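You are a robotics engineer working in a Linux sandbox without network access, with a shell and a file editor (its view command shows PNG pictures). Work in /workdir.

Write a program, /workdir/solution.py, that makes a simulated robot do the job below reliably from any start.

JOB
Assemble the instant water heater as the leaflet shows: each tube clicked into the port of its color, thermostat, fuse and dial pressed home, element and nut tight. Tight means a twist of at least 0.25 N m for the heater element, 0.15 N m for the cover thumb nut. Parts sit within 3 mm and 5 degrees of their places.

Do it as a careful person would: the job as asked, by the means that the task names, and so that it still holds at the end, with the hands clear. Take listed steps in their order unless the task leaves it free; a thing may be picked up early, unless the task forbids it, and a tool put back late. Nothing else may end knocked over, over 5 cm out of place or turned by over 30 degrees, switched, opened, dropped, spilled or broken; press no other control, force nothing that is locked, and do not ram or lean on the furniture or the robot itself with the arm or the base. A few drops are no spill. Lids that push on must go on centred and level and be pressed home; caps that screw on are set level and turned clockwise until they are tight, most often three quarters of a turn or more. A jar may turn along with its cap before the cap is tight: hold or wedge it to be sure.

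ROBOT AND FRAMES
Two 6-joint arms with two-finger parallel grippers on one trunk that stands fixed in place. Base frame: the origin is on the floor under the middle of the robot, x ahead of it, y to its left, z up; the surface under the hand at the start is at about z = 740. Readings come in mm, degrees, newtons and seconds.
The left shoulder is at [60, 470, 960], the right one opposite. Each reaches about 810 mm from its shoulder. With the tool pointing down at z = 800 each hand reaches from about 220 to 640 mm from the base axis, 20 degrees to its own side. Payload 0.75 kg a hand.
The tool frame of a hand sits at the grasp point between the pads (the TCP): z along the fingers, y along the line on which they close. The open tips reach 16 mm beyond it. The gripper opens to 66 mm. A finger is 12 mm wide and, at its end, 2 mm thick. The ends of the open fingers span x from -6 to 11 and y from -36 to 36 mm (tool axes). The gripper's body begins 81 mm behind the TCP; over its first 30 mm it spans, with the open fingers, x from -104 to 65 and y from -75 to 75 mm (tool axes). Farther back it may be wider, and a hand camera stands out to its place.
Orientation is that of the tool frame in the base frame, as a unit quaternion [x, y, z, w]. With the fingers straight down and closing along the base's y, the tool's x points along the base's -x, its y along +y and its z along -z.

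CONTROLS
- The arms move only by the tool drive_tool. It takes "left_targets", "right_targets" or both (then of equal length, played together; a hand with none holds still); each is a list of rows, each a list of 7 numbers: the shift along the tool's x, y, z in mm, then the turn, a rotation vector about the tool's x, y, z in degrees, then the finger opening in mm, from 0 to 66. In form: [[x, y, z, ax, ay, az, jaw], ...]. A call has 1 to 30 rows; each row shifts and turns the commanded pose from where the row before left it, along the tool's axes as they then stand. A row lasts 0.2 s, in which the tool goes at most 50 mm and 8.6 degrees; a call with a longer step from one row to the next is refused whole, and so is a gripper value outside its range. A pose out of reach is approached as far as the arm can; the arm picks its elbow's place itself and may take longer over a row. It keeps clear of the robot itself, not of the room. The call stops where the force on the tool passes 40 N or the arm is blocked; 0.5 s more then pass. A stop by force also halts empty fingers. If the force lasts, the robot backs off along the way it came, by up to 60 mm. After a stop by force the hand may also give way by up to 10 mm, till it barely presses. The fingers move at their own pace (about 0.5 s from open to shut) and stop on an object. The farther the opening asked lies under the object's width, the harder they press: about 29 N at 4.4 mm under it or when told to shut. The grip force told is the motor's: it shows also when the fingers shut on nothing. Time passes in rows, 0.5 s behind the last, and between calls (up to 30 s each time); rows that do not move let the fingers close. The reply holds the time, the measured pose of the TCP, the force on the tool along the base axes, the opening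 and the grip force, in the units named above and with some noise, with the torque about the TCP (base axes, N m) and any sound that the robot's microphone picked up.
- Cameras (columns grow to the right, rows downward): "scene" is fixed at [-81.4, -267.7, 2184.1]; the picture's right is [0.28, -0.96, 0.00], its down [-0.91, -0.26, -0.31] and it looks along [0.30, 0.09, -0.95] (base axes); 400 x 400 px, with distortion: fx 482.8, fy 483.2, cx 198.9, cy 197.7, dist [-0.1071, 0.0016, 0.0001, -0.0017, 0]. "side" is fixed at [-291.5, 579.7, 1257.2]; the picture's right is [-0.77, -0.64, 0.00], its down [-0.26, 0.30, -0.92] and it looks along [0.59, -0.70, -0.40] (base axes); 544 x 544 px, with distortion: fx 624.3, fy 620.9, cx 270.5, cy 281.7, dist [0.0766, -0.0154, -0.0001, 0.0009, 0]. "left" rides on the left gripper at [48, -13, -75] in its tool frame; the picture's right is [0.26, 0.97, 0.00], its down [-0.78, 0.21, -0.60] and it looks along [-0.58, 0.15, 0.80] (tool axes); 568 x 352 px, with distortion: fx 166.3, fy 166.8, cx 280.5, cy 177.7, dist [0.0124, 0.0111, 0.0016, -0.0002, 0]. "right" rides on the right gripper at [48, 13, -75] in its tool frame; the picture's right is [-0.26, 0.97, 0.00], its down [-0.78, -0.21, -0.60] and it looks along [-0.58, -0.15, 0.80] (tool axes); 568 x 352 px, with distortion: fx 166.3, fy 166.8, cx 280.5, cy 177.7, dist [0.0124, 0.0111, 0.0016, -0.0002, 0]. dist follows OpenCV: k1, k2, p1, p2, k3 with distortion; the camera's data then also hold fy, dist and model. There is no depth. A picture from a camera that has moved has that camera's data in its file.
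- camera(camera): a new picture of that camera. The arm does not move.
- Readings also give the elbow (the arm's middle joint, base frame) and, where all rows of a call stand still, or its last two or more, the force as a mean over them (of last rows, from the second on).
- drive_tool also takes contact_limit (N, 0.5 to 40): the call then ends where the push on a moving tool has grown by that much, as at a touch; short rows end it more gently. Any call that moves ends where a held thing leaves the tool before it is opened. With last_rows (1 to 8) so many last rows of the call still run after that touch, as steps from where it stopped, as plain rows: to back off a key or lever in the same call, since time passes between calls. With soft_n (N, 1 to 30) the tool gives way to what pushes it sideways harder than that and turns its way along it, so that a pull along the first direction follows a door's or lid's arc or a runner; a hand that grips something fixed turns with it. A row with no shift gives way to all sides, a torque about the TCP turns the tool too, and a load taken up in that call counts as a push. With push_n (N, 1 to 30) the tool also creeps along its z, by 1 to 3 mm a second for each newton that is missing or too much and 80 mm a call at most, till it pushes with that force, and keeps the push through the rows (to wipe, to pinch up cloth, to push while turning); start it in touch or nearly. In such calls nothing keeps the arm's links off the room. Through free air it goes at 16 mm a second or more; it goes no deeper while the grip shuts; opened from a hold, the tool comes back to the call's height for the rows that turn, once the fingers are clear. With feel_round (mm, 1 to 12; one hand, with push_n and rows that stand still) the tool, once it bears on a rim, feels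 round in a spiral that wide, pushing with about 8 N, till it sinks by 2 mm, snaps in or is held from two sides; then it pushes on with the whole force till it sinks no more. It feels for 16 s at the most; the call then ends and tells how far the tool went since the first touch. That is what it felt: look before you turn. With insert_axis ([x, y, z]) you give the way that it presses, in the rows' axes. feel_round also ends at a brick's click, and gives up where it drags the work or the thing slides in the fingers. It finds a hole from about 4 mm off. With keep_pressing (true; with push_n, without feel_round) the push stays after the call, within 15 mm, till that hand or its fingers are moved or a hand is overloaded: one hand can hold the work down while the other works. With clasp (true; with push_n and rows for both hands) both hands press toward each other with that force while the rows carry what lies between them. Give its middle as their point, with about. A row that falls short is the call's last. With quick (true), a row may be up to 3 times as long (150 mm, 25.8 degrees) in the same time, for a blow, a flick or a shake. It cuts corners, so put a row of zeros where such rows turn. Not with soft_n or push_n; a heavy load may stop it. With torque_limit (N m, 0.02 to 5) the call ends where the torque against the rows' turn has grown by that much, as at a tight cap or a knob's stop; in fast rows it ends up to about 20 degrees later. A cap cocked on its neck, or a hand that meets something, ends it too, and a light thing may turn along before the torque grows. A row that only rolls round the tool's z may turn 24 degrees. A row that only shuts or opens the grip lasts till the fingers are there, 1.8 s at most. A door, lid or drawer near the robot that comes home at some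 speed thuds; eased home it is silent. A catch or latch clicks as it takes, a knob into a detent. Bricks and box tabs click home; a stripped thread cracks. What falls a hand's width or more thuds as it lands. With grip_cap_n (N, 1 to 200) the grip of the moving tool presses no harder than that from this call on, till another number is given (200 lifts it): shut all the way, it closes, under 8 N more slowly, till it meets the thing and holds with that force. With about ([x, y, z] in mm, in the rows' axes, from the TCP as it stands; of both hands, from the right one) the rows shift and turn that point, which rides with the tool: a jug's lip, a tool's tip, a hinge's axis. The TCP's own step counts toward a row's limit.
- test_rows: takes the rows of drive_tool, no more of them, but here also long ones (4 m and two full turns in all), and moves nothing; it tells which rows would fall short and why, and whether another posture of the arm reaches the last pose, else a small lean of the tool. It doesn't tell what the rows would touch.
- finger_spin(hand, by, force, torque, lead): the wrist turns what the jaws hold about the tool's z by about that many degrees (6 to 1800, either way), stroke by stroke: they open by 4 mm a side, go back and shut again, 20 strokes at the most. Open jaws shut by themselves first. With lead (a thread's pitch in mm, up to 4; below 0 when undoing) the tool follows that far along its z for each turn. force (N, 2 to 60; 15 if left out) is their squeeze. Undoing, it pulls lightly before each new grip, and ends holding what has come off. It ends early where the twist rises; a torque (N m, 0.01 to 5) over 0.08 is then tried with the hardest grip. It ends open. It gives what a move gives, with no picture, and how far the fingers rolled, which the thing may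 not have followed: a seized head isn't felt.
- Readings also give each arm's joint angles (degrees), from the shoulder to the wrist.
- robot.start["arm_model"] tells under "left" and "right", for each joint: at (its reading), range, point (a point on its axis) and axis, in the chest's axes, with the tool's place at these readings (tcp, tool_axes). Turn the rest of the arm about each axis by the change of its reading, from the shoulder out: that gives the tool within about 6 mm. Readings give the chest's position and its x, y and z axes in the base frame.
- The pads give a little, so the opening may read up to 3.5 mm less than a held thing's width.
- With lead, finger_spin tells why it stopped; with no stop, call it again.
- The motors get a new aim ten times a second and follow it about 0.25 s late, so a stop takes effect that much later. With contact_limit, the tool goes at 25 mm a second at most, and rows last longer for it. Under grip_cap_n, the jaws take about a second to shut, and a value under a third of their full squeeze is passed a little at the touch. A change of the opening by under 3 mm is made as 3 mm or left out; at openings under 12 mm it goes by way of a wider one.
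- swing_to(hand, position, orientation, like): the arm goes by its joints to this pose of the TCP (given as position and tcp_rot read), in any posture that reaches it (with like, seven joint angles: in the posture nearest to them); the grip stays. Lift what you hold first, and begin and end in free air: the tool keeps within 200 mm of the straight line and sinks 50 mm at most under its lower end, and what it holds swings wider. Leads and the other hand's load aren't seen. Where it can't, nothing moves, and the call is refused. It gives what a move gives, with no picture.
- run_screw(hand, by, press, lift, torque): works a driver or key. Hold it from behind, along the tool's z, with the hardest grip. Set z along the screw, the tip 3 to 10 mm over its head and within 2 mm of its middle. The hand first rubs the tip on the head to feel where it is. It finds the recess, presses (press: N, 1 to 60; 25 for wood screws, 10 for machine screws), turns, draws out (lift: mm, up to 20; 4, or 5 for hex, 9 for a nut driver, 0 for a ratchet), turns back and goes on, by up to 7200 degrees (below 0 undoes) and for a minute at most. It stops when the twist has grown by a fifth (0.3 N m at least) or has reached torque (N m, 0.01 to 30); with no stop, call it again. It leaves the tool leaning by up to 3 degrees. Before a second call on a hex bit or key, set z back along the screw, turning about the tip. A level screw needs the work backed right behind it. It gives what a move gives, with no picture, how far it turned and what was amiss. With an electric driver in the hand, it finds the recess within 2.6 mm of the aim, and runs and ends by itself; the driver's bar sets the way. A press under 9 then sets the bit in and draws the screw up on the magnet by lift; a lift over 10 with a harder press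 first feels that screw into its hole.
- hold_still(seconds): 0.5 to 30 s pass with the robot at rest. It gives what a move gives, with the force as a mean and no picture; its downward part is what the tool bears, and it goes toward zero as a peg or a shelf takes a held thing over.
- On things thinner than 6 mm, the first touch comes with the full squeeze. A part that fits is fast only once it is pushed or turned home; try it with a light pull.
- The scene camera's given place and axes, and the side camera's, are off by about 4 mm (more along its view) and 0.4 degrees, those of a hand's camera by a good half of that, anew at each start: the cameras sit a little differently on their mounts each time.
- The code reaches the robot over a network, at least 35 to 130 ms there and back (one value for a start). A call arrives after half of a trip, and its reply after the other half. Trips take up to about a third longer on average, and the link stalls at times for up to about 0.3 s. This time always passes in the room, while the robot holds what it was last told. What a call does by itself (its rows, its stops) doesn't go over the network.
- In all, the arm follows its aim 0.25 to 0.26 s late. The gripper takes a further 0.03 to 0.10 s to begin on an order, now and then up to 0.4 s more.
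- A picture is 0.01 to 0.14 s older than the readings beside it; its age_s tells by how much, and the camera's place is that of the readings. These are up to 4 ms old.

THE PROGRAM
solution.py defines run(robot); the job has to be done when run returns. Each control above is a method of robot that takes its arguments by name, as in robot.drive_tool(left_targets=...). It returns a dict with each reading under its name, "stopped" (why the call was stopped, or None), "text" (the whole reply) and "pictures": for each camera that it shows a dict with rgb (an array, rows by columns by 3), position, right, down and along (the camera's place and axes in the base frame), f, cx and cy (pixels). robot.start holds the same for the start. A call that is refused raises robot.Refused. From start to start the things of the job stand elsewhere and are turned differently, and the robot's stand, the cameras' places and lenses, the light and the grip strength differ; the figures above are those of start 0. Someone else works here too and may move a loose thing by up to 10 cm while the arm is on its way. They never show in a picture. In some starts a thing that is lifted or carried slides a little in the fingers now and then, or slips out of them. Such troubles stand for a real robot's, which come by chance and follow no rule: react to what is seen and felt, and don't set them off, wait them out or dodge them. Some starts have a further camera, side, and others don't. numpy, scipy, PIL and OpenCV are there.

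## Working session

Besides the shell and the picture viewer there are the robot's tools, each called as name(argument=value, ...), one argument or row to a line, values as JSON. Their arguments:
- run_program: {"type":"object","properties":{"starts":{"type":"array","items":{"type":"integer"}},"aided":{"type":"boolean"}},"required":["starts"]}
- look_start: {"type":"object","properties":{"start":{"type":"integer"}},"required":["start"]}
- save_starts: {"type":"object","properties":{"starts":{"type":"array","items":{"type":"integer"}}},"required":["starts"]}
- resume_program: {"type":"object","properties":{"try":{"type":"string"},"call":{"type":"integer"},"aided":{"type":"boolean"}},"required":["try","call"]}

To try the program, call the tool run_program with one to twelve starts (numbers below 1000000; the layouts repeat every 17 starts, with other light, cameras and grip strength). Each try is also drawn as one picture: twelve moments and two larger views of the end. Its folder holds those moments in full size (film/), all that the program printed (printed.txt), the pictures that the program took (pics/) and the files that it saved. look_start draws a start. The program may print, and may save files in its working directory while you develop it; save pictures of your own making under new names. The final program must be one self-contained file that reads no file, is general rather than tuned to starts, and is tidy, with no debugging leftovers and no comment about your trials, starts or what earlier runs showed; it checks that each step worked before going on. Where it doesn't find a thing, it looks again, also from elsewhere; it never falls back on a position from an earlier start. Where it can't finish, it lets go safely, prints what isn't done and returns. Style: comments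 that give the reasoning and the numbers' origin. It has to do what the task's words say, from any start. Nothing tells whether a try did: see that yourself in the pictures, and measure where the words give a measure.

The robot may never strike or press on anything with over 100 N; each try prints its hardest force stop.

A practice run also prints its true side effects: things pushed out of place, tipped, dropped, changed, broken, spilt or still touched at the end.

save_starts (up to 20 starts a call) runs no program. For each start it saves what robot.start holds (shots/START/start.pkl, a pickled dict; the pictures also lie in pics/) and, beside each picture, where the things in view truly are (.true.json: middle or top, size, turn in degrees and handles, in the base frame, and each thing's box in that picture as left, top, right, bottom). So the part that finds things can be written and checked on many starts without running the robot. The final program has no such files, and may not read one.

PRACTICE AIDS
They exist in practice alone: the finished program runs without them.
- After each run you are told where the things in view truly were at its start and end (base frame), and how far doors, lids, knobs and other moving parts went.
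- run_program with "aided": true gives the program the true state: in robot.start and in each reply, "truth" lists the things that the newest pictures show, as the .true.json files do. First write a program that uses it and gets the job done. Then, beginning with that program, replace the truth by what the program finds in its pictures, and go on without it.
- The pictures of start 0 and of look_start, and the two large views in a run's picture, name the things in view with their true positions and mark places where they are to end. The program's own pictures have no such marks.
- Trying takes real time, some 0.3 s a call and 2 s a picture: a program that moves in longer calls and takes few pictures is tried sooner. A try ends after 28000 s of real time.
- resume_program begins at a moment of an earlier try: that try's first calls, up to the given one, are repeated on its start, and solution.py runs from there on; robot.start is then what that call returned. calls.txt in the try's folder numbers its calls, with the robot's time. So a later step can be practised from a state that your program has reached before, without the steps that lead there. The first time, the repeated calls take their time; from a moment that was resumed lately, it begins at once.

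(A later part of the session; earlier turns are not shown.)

```bash
cd /workdir && cat src/a_geom.py src/b_parts.py
```

```text
import collections
import dataclasses
import functools
import itertools

import cv2
import numpy as np
from scipy.optimize import least_squares
from scipy.spatial import ConvexHull
from scipy.spatial.transform import Rotation


class Trouble(Exception):
    """A step did not work; the text says what was seen or felt."""


class Stopped(Trouble):
    """The robot ended a move early."""


class GivenUp(Exception):
    """A step failed every time it was tried."""


# ---------------------------------------------------------------- poses
# Poses are 4 x 4 matrices in mm; angles are in degrees throughout.

def pose(axes=np.eye(3), origin=(0, 0, 0)):
    matrix = np.eye(4)
    matrix[:3, :3], matrix[:3, 3] = axes, origin
    return matrix


def inverse(matrix):
    return pose(matrix[:3, :3].T, -matrix[:3, :3].T @ matrix[:3, 3])


def carry(matrix, points):
    return np.asarray(points, float) @ matrix[:3, :3].T + matrix[:3, 3]


def about_y(angle):
    c, s = np.cos(np.radians(angle)), np.sin(np.radians(angle))
    return np.array([[c, 0, s], [0, 1, 0], [-s, 0, c]])


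def about_z(angle):
    c, s = np.cos(np.radians(angle)), np.sin(np.radians(angle))
    return np.array([[c, -s, 0], [s, c, 0], [0, 0, 1]])


def upright(origin, yaw=0):
    return pose(about_z(yaw), origin)


def shifted(matrix, x=0, y=0, z=0):
    return pose(matrix[:3, :3], matrix[:3, 3] + [x, y, z])


def from_twist(twist):
    """The pose of a shift and a rotation vector."""
    return pose(cv2.Rodrigues(np.radians(np.array(twist[3:], float)))[0], twist[:3])


def to_twist(matrix):
    return np.r_[matrix[:3, 3], Rotation.from_matrix(matrix[:3, :3]).as_rotvec(degrees=True)]


def heading(vector):
    return np.degrees(np.arctan2(vector[1], vector[0]))


def wrapped(angle, period=360):
    return (angle + period / 2) % period - period / 2


def tool_axes(yaw, lean=0):
    """Fingers down with the camera on the side opposite to `yaw`; `lean` swings the
    fingertips toward `yaw`. The closing line stays level, so a held part stays upright."""
    return about_z(yaw) @ about_y(180 - lean)


# ---------------------------------------------------------------- shapes

def ring(radius, z, x=0, y=0, count=None, start=0):
    """Points round a level circle, about 2 mm apart unless a count is given."""
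    count = count or int(np.clip(np.pi * radius, 16, 48))
    angles = np.radians(start + np.arange(count) * 360 / count)
    return np.c_[x + radius * np.cos(angles), y + radius * np.sin(angles), np.full(count, z)]


def rectangle(length, width, z, x=0, y=0):
    return np.array([[x + a * length / 2, y + b * width / 2, z] for a, b in ((1, 1), (-1, 1), (-1, -1), (1, -1))])


def segment(start, end, spacing=2.0):
    """Points and directions along a straight edge, clear of its corners."""
    start, way = np.array(start, float), np.subtract(end, start)
    length = np.linalg.norm(way)
    count = int(np.clip(length / spacing, 2, 40))
    shares = (np.arange(count) + 1) / (count + 1)
    return np.c_[start + shares[:, None] * way, np.tile(way / length, (count, 1))]


def solid(points):
    """The convex hull of points as planes (normal, offset); inside is negative."""
    return np.unique(ConvexHull(points).equations.round(6), axis=0)


def box(length, width, foot, top, x=0, y=0):
    return solid(np.r_[rectangle(length, width, foot, x, y), rectangle(length, width, top, x, y)])


def clearance(points, solids):
    """Each point's distance from the nearest solid (never too large)."""
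    return np.min([(points @ planes[:, :3].T + planes[:, 3]).max(1) for planes in solids], 0)


def placed(solids, matrix):
    return [planes @ inverse(matrix) for planes in solids]


def screened(points, eye, solids, margin):
    """Which points have one of the solids, grown by `margin`, between them and the eye."""
    hidden = np.zeros(len(points), bool)
    for planes in solids:
        height = points @ planes[:, :3].T + planes[:, 3] - margin
        slope = (eye - points) @ planes[:, :3].T
        crossing = -height / np.where(np.abs(slope) < 1e-9, 1e-9, slope)
        enters = np.where(slope < 0, crossing, 0).max(1)
        leaves = np.where(slope >= 0, crossing, 1).min(1)
        hidden |= np.maximum(enters, 0) < np.minimum(leaves, 1)
    return hidden


class Shape:
    """A thing's edges (to measure it), solids (what it hides) and colours (to find it)."""

    def __init__(self):
        self.edges = np.zeros((0, 6))
        self.drums, self.solids, self.patches = [], [], []
        self.corners = np.zeros((0, 3))

    def circle(self, radius, z, x=0, y=0):
        points = ring(radius, z, x, y)
        tangents = np.cross([0, 0, 1], points - [x, y, z]) / radius
        self.edges = np.r_[self.edges, np.c_[points, tangents]]
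        return self

    def polygon(self, corners):
        sides = [segment(a, b) for a, b in zip(corners, np.roll(corners, -1, 0))]
        self.edges = np.vstack([self.edges] + sides)
        return self

    def drum(self, radius, foot, top, x=0, y=0, rims=(True, True)):
        """An upright cylinder; `rims` tells whether its foot and its top show as edges."""
        for z in itertools.compress((foot, top), rims):
            self.circle(radius, z, x, y)
        self.drums.append((radius, foot, top, x, y))
        return self.hull(np.r_[ring(radius, foot, x, y, 20), ring(radius, top, x, y, 20)])

    def prism(self, corners, foot, with_foot=True):
        below = corners * [1, 1, 0] + [0, 0, foot]
        self.polygon(corners)
        if with_foot:
            self.polygon(below)
            self.edges = np.vstack([self.edges] + [segment(a, b) for a, b in zip(corners, below)])
        return self.hull(np.r_[corners, below])

    def hull(self, corners):
        self.solids.append(solid(corners))
        self.corners = np.r_[self.corners, corners]
        return self

    def patch(self, colour, points, around=None):
        """Points that have this colour, and points around them that have not."""
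        self.patches.append((colour, np.array(points, float), True))
        if around is not None:
            self.patches.append((colour, around, False))
        return self

    def outline(self, eye):
        """The edge points, with their directions, that the thing shows to this eye."""
        edges = [self.edges]
        for radius, foot, top, x, y in self.drums:
            towards = eye[:2] - [x, y]
            if np.hypot(*towards) > 2 * radius and top - foot > 4:
                spread = np.degrees(np.arccos(radius / np.hypot(*towards)))
                for side in (-spread, spread):
                    low = ring(radius, foot, x, y, 1, heading(towards) + side)[0]
                    edges.append(segment(low, low + [0, 0, top - foot]))
        edges = np.vstack(edges)
        return edges[~screened(edges[:, :3], eye, self.solids, -0.15)]


# ---------------------------------------------------------------- the things
# Sizes are measured in close-up pictures. A part's frame is the middle of its foot, the
# case's frame the middle of its top plate, with the ports along +y.
PORTS = {"blue": (-55, 48), "white": (0, 48), "red": (55, 48)}
HOLE, STUD, BRACKET, FUSE_RING = (-47, -20), (6, -20), (52, -5), (52, -43)
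TABLE, TRAY, PLATE = 740, 744, 880
STAND_TOP, STAND_FRONT = 833, 195

CASE = Shape().polygon(rectangle(172, 132, 0)).circle(13.7, 0, *HOLE)
CASE.drum(4, 0, 47, *STUD, rims=(False, False)).circle(3.1, 57.5, *STUD)
for _port in PORTS.values():
    CASE.drum(12, 0, 11.8, *_port).circle(6.4, 11.8, *_port)
CASE_BULK = [box(174, 134, TABLE - PLATE, 0), box(8, 8, 0, 58, *STUD), box(134, 24, 0, 12, 0, 48)]


@dataclasses.dataclass(eq=False)
class Kind:
    """A sort of part."""

    shape: Shape
    widths: dict            # its width between the pads for each way they may lie on it
    grip: float             # the fingertips' height over its foot
    aside: float = 0        # how far from its axis it is gripped
    ledge: float = 0        # the height of what the fingertips land on beside it; None if on nothing
    perch: float = 0        # how high its holder keeps it
    draw: float = 6         # how far it is lifted straight out of its holder
    period: int = 0         # the turn after which it looks the same; 0 if it is round
    keyed: bool = False     # its turn in the seat matters
    face: tuple = None      # the height and the opening at which the fingertips can press on its top
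    clicks: bool = False    # it is heard going home
    twist: float = 0        # the torque (N m) at which its thread is tight

    @property
    def top(self):
        return self.shape.corners[:, 2].max()


def all_round(width):
    return dict.fromkeys(range(0, 360, 15), width)


HOUSING = Kind(CASE, {}, grip=0, period=360)
# The gasket would squash across its middle, so it is taken by its wall.
GASKET = Kind(Shape().drum(21, 0, 8).circle(14.4, 8), all_round(8), grip=3, aside=17.7)
ELEMENT = Kind(Shape().prism(ring(21.8, 83, count=8), 70).circle(11.9, 86),
               all_round(44), grip=71, ledge=None, perch=3, draw=80, period=45, twist=0.25)
THERMOSTAT = Kind(Shape().prism(rectangle(29.2, 21.7, 20.3), 0).drum(4.2, 20.3, 36.3).drum(3, 36.3, 45, rims=(False, True)),
                  {0: 22, 90: 30, 180: 22, 270: 30}, grip=7, period=180, keyed=True, face=(20, 15), clicks=True)
FUSE = Kind(Shape().drum(7.3, 0, 15.8, rims=(False, True)).circle(7.7, 1.7), all_round(15), grip=7, face=(16, 0), clicks=True)
COLLET = Kind(Shape().drum(10.05, 6, 14).circle(5.65, 14).circle(4.3, 12.5), all_round(20), grip=8, draw=12, face=(14, 12))
COVER = Kind(Shape().prism(rectangle(162, 86, 35, -6), 0).drum(15, 35, 49).circle(4.8, 49)
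             .circle(5.3, 35, 46, 15).polygon(rectangle(52.5, 36, 35, -52.3)),
             all_round(30), grip=38, ledge=35, period=360, keyed=True)
NUT = Kind(Shape().drum(12.5, 2, 11).circle(3.45, 11.3), all_round(25), grip=4, twist=0.15)
DIAL = Kind(Shape().drum(14.9, 0, 13.6).circle(10.9, 14.9).circle(8, 14.9),
            all_round(30), grip=4, face=(14, 12), clicks=True)
TUBE = Kind(Shape().drum(7, 70, 99, rims=(True, False)).circle(6.4, 100).circle(3.85, 100).drum(4.05, 0, 70, rims=(True, False)),
            all_round(14), grip=76, ledge=None, draw=40, face=(100, 0), clicks=True)

# The first two patches of each thing are round, so they can be looked for before its turn is known.
CASE.patch("red", ring(9.2, 11.8, *PORTS["red"], 6), ring(22, 6, *PORTS["red"], 8))
CASE.patch("blue", ring(9.2, 11.8, *PORTS["blue"], 6), ring(22, 6, *PORTS["blue"], 8))
GASKET.shape.patch("orange", ring(17.7, 8, count=8), np.r_[ring(29, 4, count=8), ring(6, 4, count=4)])
ELEMENT.shape.patch("ivory", ring(7, 86, count=6), ring(18, 83, count=8)).patch("brass", ring(17, 83, count=8))
THERMOSTAT.shape.patch("brown", ring(8.5, 20.3, count=8), ring(27, 12, count=8))
FUSE.shape.patch("green", ring(3.5, 15.8, count=6), ring(16, 9, count=8))
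COLLET.shape.patch("grey", ring(8, 14, count=8)).patch("black", ring(1.5, 13, count=4))
COVER.shape.patch("black", ring(1.5, 49, count=4)).patch("grey", ring(10, 49, count=8))
COVER.shape.patch("yellow", rectangle(40, 26, 35, -52.3), rectangle(64, 50, 35, -52.3))
COVER.shape.patch("grey", np.r_[rectangle(40, 66, 35, 42), rectangle(70, 66, 35, -42)])
NUT.shape.patch("charcoal", ring(8.5, 11, count=8), ring(20, 6, count=8))
DIAL.shape.patch("ivory", ring(4, 14.9, count=6)).patch("pink", ring(9.5, 14.9, count=8), ring(22, 8, count=8))
# A tube has its own colour and stands in a black sleeve.
TUBE.shape.patch(None, np.r_[ring(5.2, 100, count=6), ring(3, 86, count=4), ring(1, 60, count=2)]).patch("black", ring(2, 14, count=4))


class Part:
    """One part. Its seat lies at `spot` on the case, its foot `home` above the plate when it is
    in. It first meets the seat `entry` higher than that and slides in freely down to `rest`.
    `place` is where it was last seen."""

    def __init__(self, name, kind, spot, home, entry, rest, colour=None):
        self.name, self.kind, self.colour = name, kind, colour
        self.seat, self.entry, self.rest = upright((*spot, home)), entry, rest
        self.place, self.last_seen, self.fitted = None, None, False

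    def lose(self):
        if self.place is not None:
            self.place, self.last_seen, self.fitted = None, self.place[:3, 3], False


def all_parts():
    """The parts in the leaflet's order."""
    return [Part("gasket", GASKET, HOLE, 0, 3, 0),
            Part("element", ELEMENT, HOLE, -62, 70, 5),
            Part("thermostat", THERMOSTAT, BRACKET, 0, 3.5, 0.5),
            Part("fuse", FUSE, FUSE_RING, 0, 3, 0.5),
            *[Part(f"collet for the {colour} port", COLLET, spot, 5.8, 6, 1.8) for colour, spot in PORTS.items()],
            Part("cover", COVER, STUD, 0, 24, 0),
            Part("thumb nut", NUT, STUD, 49, 8.5, 5),
            Part("dial", DIAL, BRACKET, 36, 9, 7.5),
            *[Part(f"{colour} tube", TUBE, spot, 0, 19.8, 2.5, colour) for colour, spot in PORTS.items()]]
```

```bash
cd /workdir && cat src/c_see.py src/d_arm.py
```

```text
# ---------------------------------------------------------------- seeing

# Colours in the pictures, as shares of the table's red, green and blue, and a factor on the
# tolerance for those that shade and reflections change the most.
COLOURS = {"orange": (1.12, 0.58, 0.31, 1), "brown": (0.67, 0.52, 0.42, 1), "green": (0.38, 0.71, 0.46, 1),
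           "ivory": (1.33, 1.25, 1.15, 1), "brass": (0.99, 0.81, 0.42, 1.4), "yellow": (1.15, 0.96, 0.36, 1.3),
           "grey": (0.8, 0.8, 0.8, 1), "charcoal": (0.48, 0.47, 0.47, 0.9), "black": (0.24, 0.22, 0.19, 1.5),
           "pink": (1.03, 0.67, 0.57, 1), "red": (0.84, 0.27, 0.18, 2), "blue": (0.33, 0.46, 0.75, 1.5),
           "white": (1.05, 1.02, 0.99, 1.1)}


def tints(rgb):
    """Two colour contrasts and brightness, each in units of how much it varies over a part."""
    red, green, blue = np.moveaxis(np.log(np.add(rgb, 0.15)), -1, 0)
    return np.stack([(red - green) / 0.14, (blue - green) / 0.18, (red + green + blue) / 3 / 0.25], -1)


class Picture:
    """A picture with its lens, its camera's pose and the solids that stand in the view."""

    def __init__(self, data):
        self.rgb = data["rgb"].astype(np.float32)
        self.focal = np.array([data["f"], data.get("fy", data["f"])])
        self.centre = np.array([data["cx"], data["cy"]])
        self.dist = np.array(data.get("dist", np.zeros(5)), float)
        axes = np.array([data["right"], data["down"], data["along"]]).T
        self.camera = pose(Rotation.from_matrix(axes).as_matrix(), data["position"])
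        self.joints = self.tool = None
        self.screens = []

    def pixels(self, points):
        """Where points (base frame) show, by OpenCV's lens model."""
        local = carry(inverse(self.camera), points)
        depth = np.maximum(local[..., 2], 1)
        x, y = np.clip(local[..., 0] / depth, -3, 3), np.clip(local[..., 1] / depth, -3, 3)
        k1, k2, p1, p2, k3 = self.dist
        r2 = x * x + y * y
        gain = 1 + r2 * (k1 + r2 * (k2 + r2 * k3))
        bent = [x * gain + 2 * p1 * x * y + p2 * (r2 + 2 * x * x), y * gain + p1 * (r2 + 2 * y * y) + 2 * p2 * x * y]
        return np.stack(bent, -1) * self.focal + self.centre

    def shows(self, points, screens=()):
        pixels = self.pixels(points)
        inside = ((pixels > 4) & (pixels < np.array(self.rgb.shape[1::-1]) - 5)).all(1)
        inside[inside] = ~screened(points[inside], self.camera[:3, 3], [*self.screens, *screens], 1.2)
        return inside

    def tinted(self):
        """The picture's tints with exposure and cast taken out: its pale greys are mostly the table."""
        rgb = cv2.GaussianBlur(self.rgb, (0, 0), 0.6)
        high, low = rgb.max(2), rgb.min(2)
        return tints(rgb / np.median(rgb[(high - low < 0.2 * high) & (high > np.percentile(high, 60))], 0))

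    def likeness(self, colour, points):
        """From 0 to 1, how nearly the picture has this colour at the points."""
        pixels = np.clip(self.pixels(points).round().astype(int), 0, np.array(self.rgb.shape[1::-1]) - 1)
        *rgb, tolerance = COLOURS[colour]
        off = (self.tinted[pixels[..., 1], pixels[..., 0]] - tints(rgb)) / tolerance
        return np.exp(-np.sum(off ** 2, -1) / 2)

    def edges_near(self, pixels, normals, span):
        """For each pixel, the offset along its normal to the best colour step within `span`,
        and that step's strength. Near steps are preferred to strong ones farther off."""
        offsets = np.arange(-span - 1, span + 1.01, 0.5)
        along = normals[:, ::-1] * [-1, 1]
        grid = pixels[:, None] + offsets[:, None] * normals[:, None]
        profile = 0
        for aside in (-0.7, 0, 0.7):
            spots = (grid + aside * along[:, None]).astype(np.float32)
            profile += cv2.remap(self.rgb, spots, None, cv2.INTER_CUBIC, borderMode=cv2.BORDER_REPLICATE) / 3
        steps = np.linalg.norm(profile[:, 2:] - profile[:, :-2], axis=2)
        before, middle, after = steps[:, :-2], steps[:, 1:-1], steps[:, 2:]
        peaks = middle * (middle >= before) * (middle > after)
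        best = (np.sqrt(peaks) * np.exp(-(offsets[2:-2] / span) ** 2)).argmax(1)
        at = np.arange(len(best)), best
        fine = (before[at] - after[at]) / (before[at] - 2 * middle[at] + after[at] - 1e-6) / 4
        return offsets[2:-2][best] + np.clip(fine, -0.5, 0.5), peaks[at]


class Match:
    """A measured pose: `count` edge points were in view, the share `support` lay on edges."""

    def __init__(self, place, support, count, spread):
        self.place, self.support, self.count, self.spread = place, support, count, spread


FAINTEST_EDGE = 8      # grey levels a pixel; the cameras' grain reaches about half of that


def measure(shape, guess, sigma, pictures, spans=(4, 3, 2, 1.5), screens=(), start=np.zeros(6), pivot=np.eye(4)):
    """Move the shape till its edges lie on those in the pictures.

    `sigma` is how far it may be from `guess` (mm and degrees, in the frame `pivot` on it). Each
    pass looks `span` pixels to both sides of the drawn edges and takes robust Gauss-Newton steps.
    """
    twist, before, after = np.array(start, float), guess @ pivot, inverse(pivot)
    prior = np.diag(1 / np.maximum(sigma, 1e-3) ** 2)
    for span in spans:
        place, found, count = before @ from_twist(twist) @ after, [], 0
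        for picture in pictures:
            edges = shape.outline(carry(inverse(place), picture.camera[:3, 3]))
            edges = edges[picture.shows(carry(place, edges[:, :3]), screens)]
            if len(edges):
                pixels = picture.pixels(carry(place, edges[:, :3]))
                along = picture.pixels(carry(place, edges[:, :3] + 0.1 * edges[:, 3:])) - pixels
                normals = along[:, ::-1] * [-1, 1] / (np.linalg.norm(along, axis=1)[:, None] + 1e-9)
                offset, strength = picture.edges_near(pixels, normals, span)
                keep = strength > FAINTEST_EDGE
                found.append((picture, edges[keep, :3], (pixels + offset[:, None] * normals)[keep], normals[keep]))
                count += len(edges)
        if count < 12:
            return Match(guess, 0, count, np.array(sigma, float))

        def misses(trial):
            moved = before @ from_twist(trial) @ after
            return np.concatenate([((picture.pixels(carry(moved, points)) - seen) * normals).sum(1)
                                   for picture, points, seen, normals in found])

        miss = misses(twist)
        slopes = np.array([misses(twist + step) - miss for step in 0.01 * np.eye(6)]).T / 0.01
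        for _ in range(4):
            # Neighbouring points err alike, so each counts as good to 0.7 px only.
            weight = 1 / (1 + (4 * miss / span) ** 2) / 0.7 ** 2
            information = slopes.T @ (weight[:, None] * slopes) + prior
            step = np.linalg.solve(information, slopes.T @ (weight * miss) + prior @ twist)
            twist, miss = twist - step, miss - slopes @ step
    spread = np.sqrt(np.diag(np.linalg.inv(information)))
    return Match(before @ from_twist(twist) @ after, np.sum(np.abs(miss) < 0.7) / count, count, spread)


def measure_widely(shape, guess, sigma, pictures, starts, **options):
    """The best supported of several measurements that begin at different twists."""
    matches = [measure(shape, guess, sigma, pictures, start=start, **options) for start in starts]
    return max(matches, key=lambda match: match.support * np.sqrt(match.count))


def grid(reach, step):
    """Starting twists on a level grid, the middle first."""
    marks = sorted(np.arange(-reach, reach + 0.1, step), key=abs)
    return [(x, y, 0, 0, 0, 0) for x in marks for y in marks]


def colour_matches(shape, own_colour, picture, ground, turns):
    """The few best (score, pose) at which the shape's colours show, with its first patch over
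    one of the points `ground` and with one of the turns."""
    pivot = shape.patches[0][1].mean(0) * [1, 1, 0]
    spots, yaws, scores = ground, np.zeros(len(ground)), np.ones(len(ground))
    for index, (colour, points, present) in enumerate(shape.patches):
        if index == 2:
            yaws = np.tile(turns, len(spots))
            spots, scores = spots.repeat(len(turns), 0), scores.repeat(len(turns))
        turned = (points - pivot) @ Rotation.from_rotvec(np.outer(yaws, [0, 0, -1]), degrees=True).as_matrix()
        likeness = picture.likeness(colour or own_colour, spots[:, None] + turned).mean(1)
        scores = scores * (likeness if present else 1 - likeness)
        keep = np.argsort(-scores)[:min(np.sum(scores > 0.1 ** (index + 1)), 400 if index else len(scores))]
        if not len(keep):
            return []
        spots, yaws, scores = spots[keep], yaws[keep], scores[keep]
    matches = []
    while scores.any() and len(matches) < 5:
        best = scores.argmax()
        matches.append((scores[best] ** (1 / len(shape.patches)), upright(spots[best], yaws[best]) @ upright(-pivot)))
        scores[np.linalg.norm(spots - spots[best], axis=1) < 15] = 0
    return matches


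# ---------------------------------------------------------------- the arms

# The fingers as a hand's camera shows them (tool axes; y from the pad outward): the tip's
# two corners and the edges that run back from them, then the hulls of tip and root.
TIP_Z, TIP_FRONT, TIP_BACK = 16.0, 8.9, -1.3
FINGER_EDGES = [((TIP_FRONT, 0, TIP_Z), (TIP_BACK, 0, 15.8)),
                ((TIP_BACK, 0, 15.8), (-11.6, 2.8, -14.7)),
                ((TIP_FRONT, 0.6, TIP_Z), (12.3, 7.4, 0.3))]
FINGER_HULLS = [[(TIP_FRONT, 0, TIP_Z), (TIP_FRONT, 0.7, TIP_Z), (TIP_BACK, 0, TIP_Z), (TIP_BACK, 0.7, TIP_Z),
                 (19, 5, -39), (21, 25, -40), (-27, 7, -59), (-27, 32, -59)],
                [(19, 5, -39), (27, 7, -47), (32, 7, -55), (19, 29, -39), (27, 29, -47), (32, 29, -55),
                 (-27, 7, -59), (-27, 36, -59), (20, 7, -72), (20, 36, -72)]]
OPEN = 66

PINCH = np.array([3.0, 0, TIP_Z])      # where a part's axis crosses the fingertips: well within their width

# Newton metres a degree of each joint's spring, from the force readings while pressing.
STIFFNESS = np.array([1.15, 4.2, 4.0, 0.8, 0.7, 0.39])
SHOULDER, ELBOW, WRIST, ROLL = np.eye(6)[[1, 2, 4, 5]]
UPRIGHT = -8.0                         # the shoulder's angle with the elbow just ahead of it


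def finger_points(points, opening, side):
    return (np.array(points, float) + [0, opening / 2, 0]) * [1, side, 1]


@functools.cache
def hand_points(opening):
    """Points on the fingers (7 mm apart at most), the camera and the gripper's body (10 mm)."""
    tip, root = np.array(FINGER_HULLS[0]), np.array(FINGER_HULLS[1])
    back = [(1 - up) * ((1 - across) * tip[1] + across * tip[3]) + up * ((1 - across) * tip[5] + across * tip[7])
            for up in np.linspace(0, 1, 13) for across in np.linspace(0, 1, 2 + int(6 * up))]
    fingers = [finger_points(np.vstack([tip, root, back]), opening, side) for side in (1, -1)]
    body = [(x, y, -81) for x in np.linspace(-104, 65, 18) for y in np.linspace(-75, 75, 16)]
    rim = [(x, y, -111) for x, y, _ in body if x in (-104, 65) or abs(y) == 75]
    camera = [(x, y, -66) for x in (36, 46, 56, 65) for y in np.linspace(-30, 30, 7)]
    return np.vstack([*fingers, body, rim, camera])


class Arm:
    """One arm. Goals are true poses of the tool: `offsets` and `base` turn readings into them.

    The joints run from the shoulder out: waist, shoulder, elbow, forearm roll, wrist, tool roll.
    """

    def __init__(self, robot, side):
        self.robot, self.side = robot, side
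        model = robot.start["arm_model"][side]
        points = np.array(model["point"])
        self.shoulder = points[1] + robot.start["chest position"]
        upper = points[3] - points[1]
        self.lengths = [np.linalg.norm(v) for v in (upper, points[5] - points[3], model["tcp"] - points[5])]
        # The upper arm is cranked: it leans this much when the shoulder reads zero.
        outward = (points[5] - points[1])[:2] / np.linalg.norm((points[5] - points[1])[:2])
        self.crank = np.degrees(np.arctan2(upper[:2] @ outward, upper[2])) - model["at"][1]
        self.limits = np.delete(model["range"], 2, 0)
        self.offsets, self.base = np.zeros(6), np.zeros(3)
        self.jaw, self.heard, self.parked, self.fingers_seen = OPEN, "", False, False
        self.note(robot.start)
        self.aim = self.joints.copy()
        tool = pose(np.transpose(model["tool_axes"]), np.add(model["tcp"], robot.start["chest position"]))
        self.mount = self.read_mount = from_twist(to_twist(inverse(tool) @ Picture(robot.start["pictures"][side]).camera))

    # ---- kinematics

    def forward(self, joints):
        waist = about_z(joints[0])
        forearm = waist @ about_y(joints[1] + joints[2])
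        axes = forearm @ about_z(joints[3]) @ about_y(joints[4]) @ about_z(joints[5])
        links = np.array([(waist @ about_y(joints[1] + self.crank))[:, 2], forearm[:, 2], axes[:, 2]])
        return pose(axes, self.shoulder + self.lengths @ links)

    def backward(self, tool):
        """The joints (elbow up, wrist bent down) for a pose; the arm straightens toward one too far."""
        upper, fore, hand = self.lengths
        wrist = tool[:3, 3] - hand * tool[:3, 2] - self.shoulder
        reach = min(np.linalg.norm(wrist), upper + fore)
        bend = np.arccos(np.clip((reach ** 2 - upper ** 2 - fore ** 2) / (2 * upper * fore), -1, 1))
        rise = np.arctan2(np.hypot(*wrist[:2]), wrist[2]) - np.arctan2(fore * np.sin(bend), upper + fore * np.cos(bend))
        rest = (about_z(heading(wrist)) @ about_y(np.degrees(rise + bend))).T @ tool[:3, :3]
        return np.array([heading(wrist), np.degrees(rise) - self.crank, np.degrees(bend) + self.crank,
                         heading(rest[:, 2]), np.degrees(np.arccos(np.clip(rest[2, 2], -1, 1))),
                         heading(rest[2] * [-1, 1, 0])])

    def true_pose(self, joints):
        return shifted(self.forward(joints + self.offsets), *self.base)

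    def joints_for(self, tool):
        return self.backward(shifted(tool, *-self.base)) - self.offsets

    def reaches(self, tool, bend=16):
        """Whether the pose leaves the joints room, and the elbow ahead of the shoulder and `bend` short of straight."""
        joints = self.joints_for(tool)
        room = np.minimum(joints - self.limits[:, 0], self.limits[:, 1] - joints)
        return room.min() > 5 and joints[1] > UPRIGHT and joints[2] - self.crank > bend and joints[4] > 10

    def jacobian(self, joints, point=(0, 0, 0)):
        """How a point of the tool moves (mm) for a degree of each joint."""
        here = carry(self.true_pose(joints), point)
        return np.array([carry(self.true_pose(joints + step), point) - here for step in 0.01 * np.eye(6)]).T / 0.01

    @property
    def tool(self):
        return self.true_pose(self.joints)

    # ---- moving

    def note(self, reply):
        self.reply = reply
        axes = Rotation.from_quat(reply[self.side + "_tcp_rot"]).as_matrix()
        self.joints = self.backward(pose(axes, reply[self.side + "_position"]))
        self.opening = reply[self.side + "_grip_width"]
        self.heard += reply["text"]

    def call(self, control, **arguments):
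        try:
            self.note(control(**arguments))
        except self.robot.Refused as refusal:
            raise Stopped(f"a move was refused ({refusal})") from refusal

    def slack(self, joints):
        """How far an aim leads its joint at rest, and half the band in which friction holds the
        joint still. Both are from moves to and fro; they grow with the weight a joint bears."""
        upper, fore = np.sin(np.radians([joints[1] + self.crank, joints[1] + joints[2]]))
        hand = self.forward(joints * [0, 1, 1, 1, 1, 1])[0, 2]
        shoulder, elbow = 0.8 * upper + 0.66 * fore + 0.2 * hand, 0.78 * fore + 0.35 * hand
        return np.array([0, -shoulder, -elbow, 0, 0.1, 0]), np.array([0.33, 0.6 * max(shoulder, 0.5), 0.42, 0.16, 0.16, 0.25])

    def send(self, aims):
        """Play one row to each of these joint aims."""
        poses = [self.forward(joints) for joints in [self.aim, *aims]]
        rows = [[*to_twist(inverse(a) @ b).tolist(), float(self.jaw)] for a, b in zip(poses, poses[1:])]
        for first in range(0, len(rows), 30):
            self.call(self.robot.drive_tool, **{self.side + "_targets": rows[first:first + 30]})
            if self.reply["stopped"] or "out of reach" in self.reply["text"]:
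                self.aim = self.joints.copy()
                raise Stopped(self.reply["stopped"] or "a pose was out of reach")
        self.aim = np.array(aims[-1])

    def take_over(self):
        """Rows count from the commanded pose, so set that to one that is known."""
        tool = shifted(self.forward(self.joints), z=5)
        self.call(self.robot.swing_to, hand=self.side, position=tool[:3, 3].tolist(),
                  orientation=Rotation.from_matrix(tool[:3, :3]).as_quat().tolist(), like=self.reply[self.side + "_joint angles"])
        self.aim = self.backward(tool)

    def follow(self, path, pace):
        """Run along closely spaced joint angles at up to `pace` mm a row, easing in and out.

        On the way each aim leads its joint by the friction band, so that all joints start
        together; at the end it goes back to the band's middle.
        """
        path = np.array(path)
        steps = np.array([to_twist(inverse(self.forward(a)) @ self.forward(b)) for a, b in zip(path, path[1:])])
        # A row may turn 8.6 degrees; the eased profile peaks at 1.5 times its mean.
        rows = np.r_[0, np.cumsum(np.maximum(np.linalg.norm(steps[:, :3], axis=1) / pace,
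                                             np.linalg.norm(steps[:, 3:], axis=1) / 6.5) + 1e-6)]
        shares = np.linspace(0, 1, int(1.5 * rows[-1]) + 4)
        shares = shares ** 2 * (3 - 2 * shares)
        timed = np.array([np.interp(rows[-1] * shares, rows, column) for column in path.T]).T
        going = np.clip(np.diff(timed, axis=0) / np.diff(shares)[:, None] / 0.4, -1, 1)
        aims = [joints + lead + way * band for joints, way in zip(timed[1:], going) for lead, band in [self.slack(joints)]]
        self.send(aims + [aims[-1], path[-1] + self.slack(path[-1])[0]])

    def line(self, start, goal):
        """Joint angles that take the TCP straight from the joints `start` to the pose `goal`."""
        begin = self.true_pose(start)
        turn = Rotation.from_matrix(begin[:3, :3].T @ goal[:3, :3]).as_rotvec()
        return [self.joints_for(pose(begin[:3, :3] @ cv2.Rodrigues(share * turn)[0], begin[:3, 3] + share * (goal - begin)[:3, 3]))
                for share in np.linspace(0, 1, 12)]

    def slide(self, z, pace=8):
        """Straight up or down."""
        self.follow(self.line(self.joints, shifted(self.tool, z=z)), pace)

    def raised(self, joints, height):
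        """The joints with the shoulder alone turned so that the tool stands that much higher."""
        return joints + SHOULDER * height / self.jacobian(joints)[2, 1]

    def over(self, joints, points, level):
        """The joints raised, if need be, till the tool's points clear `level`.

        The shoulder does it until the upper arm is upright and then the elbow, for an elbow
        that goes behind the shoulder can meet what hangs on the wall.
        """
        for _ in range(5):
            missing = max(0, level - carry(self.true_pose(joints), points)[:, 2].min())
            way = SHOULDER if joints[1] > UPRIGHT else ELBOW - WRIST
            joints = joints + way * min(missing, 100) / (self.jacobian(joints)[2] @ way)
            joints[1] = max(joints[1], UPRIGHT)
        return joints

    def travel(self, goal, points, level):
        """Up till the tool's points clear `level`, across, and down to the joints `goal`."""
        start, end = self.over(self.joints, points, level), self.over(goal, points, level)
        across = [self.over(joints, points, level) for joints in np.linspace(start, end, 16)]
        for leg in (np.linspace(self.joints, start, 4), across, np.linspace(end, goal, 4)):
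            if np.abs(leg[0] - leg[-1]).max() > 0.3:
                self.follow(leg, 35)

    def nudge(self, step):
        """Turn the wrist's light joints by `step`, in swings that die away and so shake their friction out."""
        swing = np.array([0, 0, 0, 0.3, -0.3, 0.4])
        self.send([self.aim + np.r_[0, 0, 0, step] + swing * size for size in (1.5, -1.5, 1, -1, 0)])

    def dip(self, depth):
        """Go down (or up) by the shoulder alone, while friction keeps the other joints where they are.

        From rest this takes up only most of the friction and so falls short; going on, it is exact.
        """
        lead, band = self.slack(self.joints)
        taken = np.sign(depth) * (self.aim - self.joints - lead)[1]
        start = self.aim + SHOULDER * np.sign(depth) * max(0, 0.6 * band[1] - taken)
        way = self.raised(self.joints, -depth) - self.joints
        shares = np.linspace(0, 1, int(abs(depth) / 3) + 3)[1:]
        self.send([start + way * share * (2 - share) for share in shares])

    def circle(self, point, radius, turns=2):
        """Let the wrist's aim lead a point of the tool round a level circle while it bears on something.

        The shaking lets the elbow give way to the load, about 4 N, so its aim makes up for that.
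        """
        middle = self.aim + ELBOW * self.torques(self.joints, 4, point) / STIFFNESS
        shares = np.linspace(0, 1, 7 * turns + 3)[1:]
        spots = radius * np.minimum(1, 6 * np.minimum(shares, 1 - shares)) * np.exp(2j * np.pi * (turns + 0.3) * shares)
        self.send([middle + self.bent(point, [spot.real, spot.imag]) for spot in spots] + [self.aim])

    def torques(self, joints, force, point):
        """The joints' torques that press a point of the tool straight down with `force`."""
        return -force * np.degrees(self.jacobian(joints, point)[2]) / 1000

    def bent(self, point, shift):
        """The step of the wrist's two joints that moves a point of the tool by a level shift."""
        return np.r_[0, 0, 0, np.linalg.solve(self.jacobian(self.joints, point)[:2, 3:5], shift), 0]

    def pushing(self, joints, force, point):
        """The aim with which the springs press a point of the tool straight down with `force`."""
        lead, band = self.slack(joints)
        wound = self.torques(joints, force, point) / STIFFNESS
        return joints + lead + wound + np.clip(wound, -band, band)

    def ease(self, aim, rows=6):
        self.send(np.linspace(self.aim, aim, rows + 1)[1:])

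    def roll(self, angle):
        """Turn the tool about the line through PINCH. Only the wrist takes part."""
        angles = np.linspace(0, angle, int(abs(angle) / 6.5) + 3)[1:]
        strays = [carry(self.true_pose(self.joints + ROLL * turn), PINCH) - carry(self.tool, PINCH) for turn in angles]
        self.send([self.aim + ROLL * turn + self.bent(PINCH, -stray[:2]) for turn, stray in zip(angles, strays)])

    def relax(self):
        """Take all load off the springs."""
        self.ease(self.joints + self.slack(self.joints)[0], 4)

    def grip(self, opening):
        self.jaw = min(opening, OPEN)
        self.send([self.aim] * 2)

    # ---- looking

    def look(self):
        picture = Picture(self.robot.camera(camera=self.side)["pictures"][self.side])
        # The camera's pose is given with more digits than the tool's.
        self.joints = picture.joints = self.backward(picture.camera @ inverse(self.read_mount))
        picture.opening = self.opening
        return self.corrected(picture)

    def corrected(self, picture):
        picture.tool = self.true_pose(picture.joints)
        picture.camera = picture.tool @ self.mount
        hulls = [solid(finger_points(hull, picture.opening, side)) for hull in FINGER_HULLS for side in (1, -1)]
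        picture.screens = placed(hulls, picture.tool)
        return picture

    def find_fingers(self, picture):
        """Set the camera's place on the hand by where the open fingertips show."""
        tips = Shape()
        tips.edges = np.vstack([segment(*finger_points(edge, picture.opening, side), spacing=1)
                                for edge in FINGER_EDGES for side in (1, -1)])
        picture.screens = []
        starts = [(x, y, 0, 0, 0, 0) for x in (-4, 0, 4) for y in (-3, 0, 3)]
        match = measure_widely(tips, picture.tool, (4, 4, 4, 0, 0, 0), [picture], starts, spans=(6, 4, 3, 2, 1.5))
        if match.support > 0.7:
            self.mount, self.fingers_seen = inverse(match.place) @ picture.camera, True
        self.corrected(picture)

    def calibrate(self, sightings, landmark, known):
        """Fit joint offsets and the camera's seat so that all (picture, pose seen) of one
        upright thing agree. Returns that thing's pose, which stays as it is if `known`."""
        seen = [(picture.joints, inverse(picture.camera) @ place) for picture, place in sightings]
        mount = self.mount

        def adopt(values):
            self.offsets, self.base, self.mount = values[:6], values[6:9], mount @ from_twist(values[9:15])
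            return landmark @ upright(values[15:18], values[18])

        # What is likely beforehand: the wrist is off by degrees, the strong joints by less;
        # the fingertips fix the camera's place to 0.3 mm and the task gives its turn.
        likely = np.r_[0.7, 0.7, 0.7, 3, 3, 4, 3, 3, 1, [0.3] * 3, [0.3] * 3, [0.01] * 4 if known else [30, 30, 0.01, 30]]

        def errors(values):
            thing = adopt(values)
            twists = [to_twist(inverse(thing) @ self.true_pose(joints) @ self.mount @ place) for joints, place in seen]
            return np.r_[np.ravel(np.array(twists) / ([0.6] * 3 + [0.2] * 3)), values / likely]

        result = least_squares(errors, np.r_[self.offsets, self.base, np.zeros(10)], loss="soft_l1", f_scale=2)
        return adopt(result.x)
```

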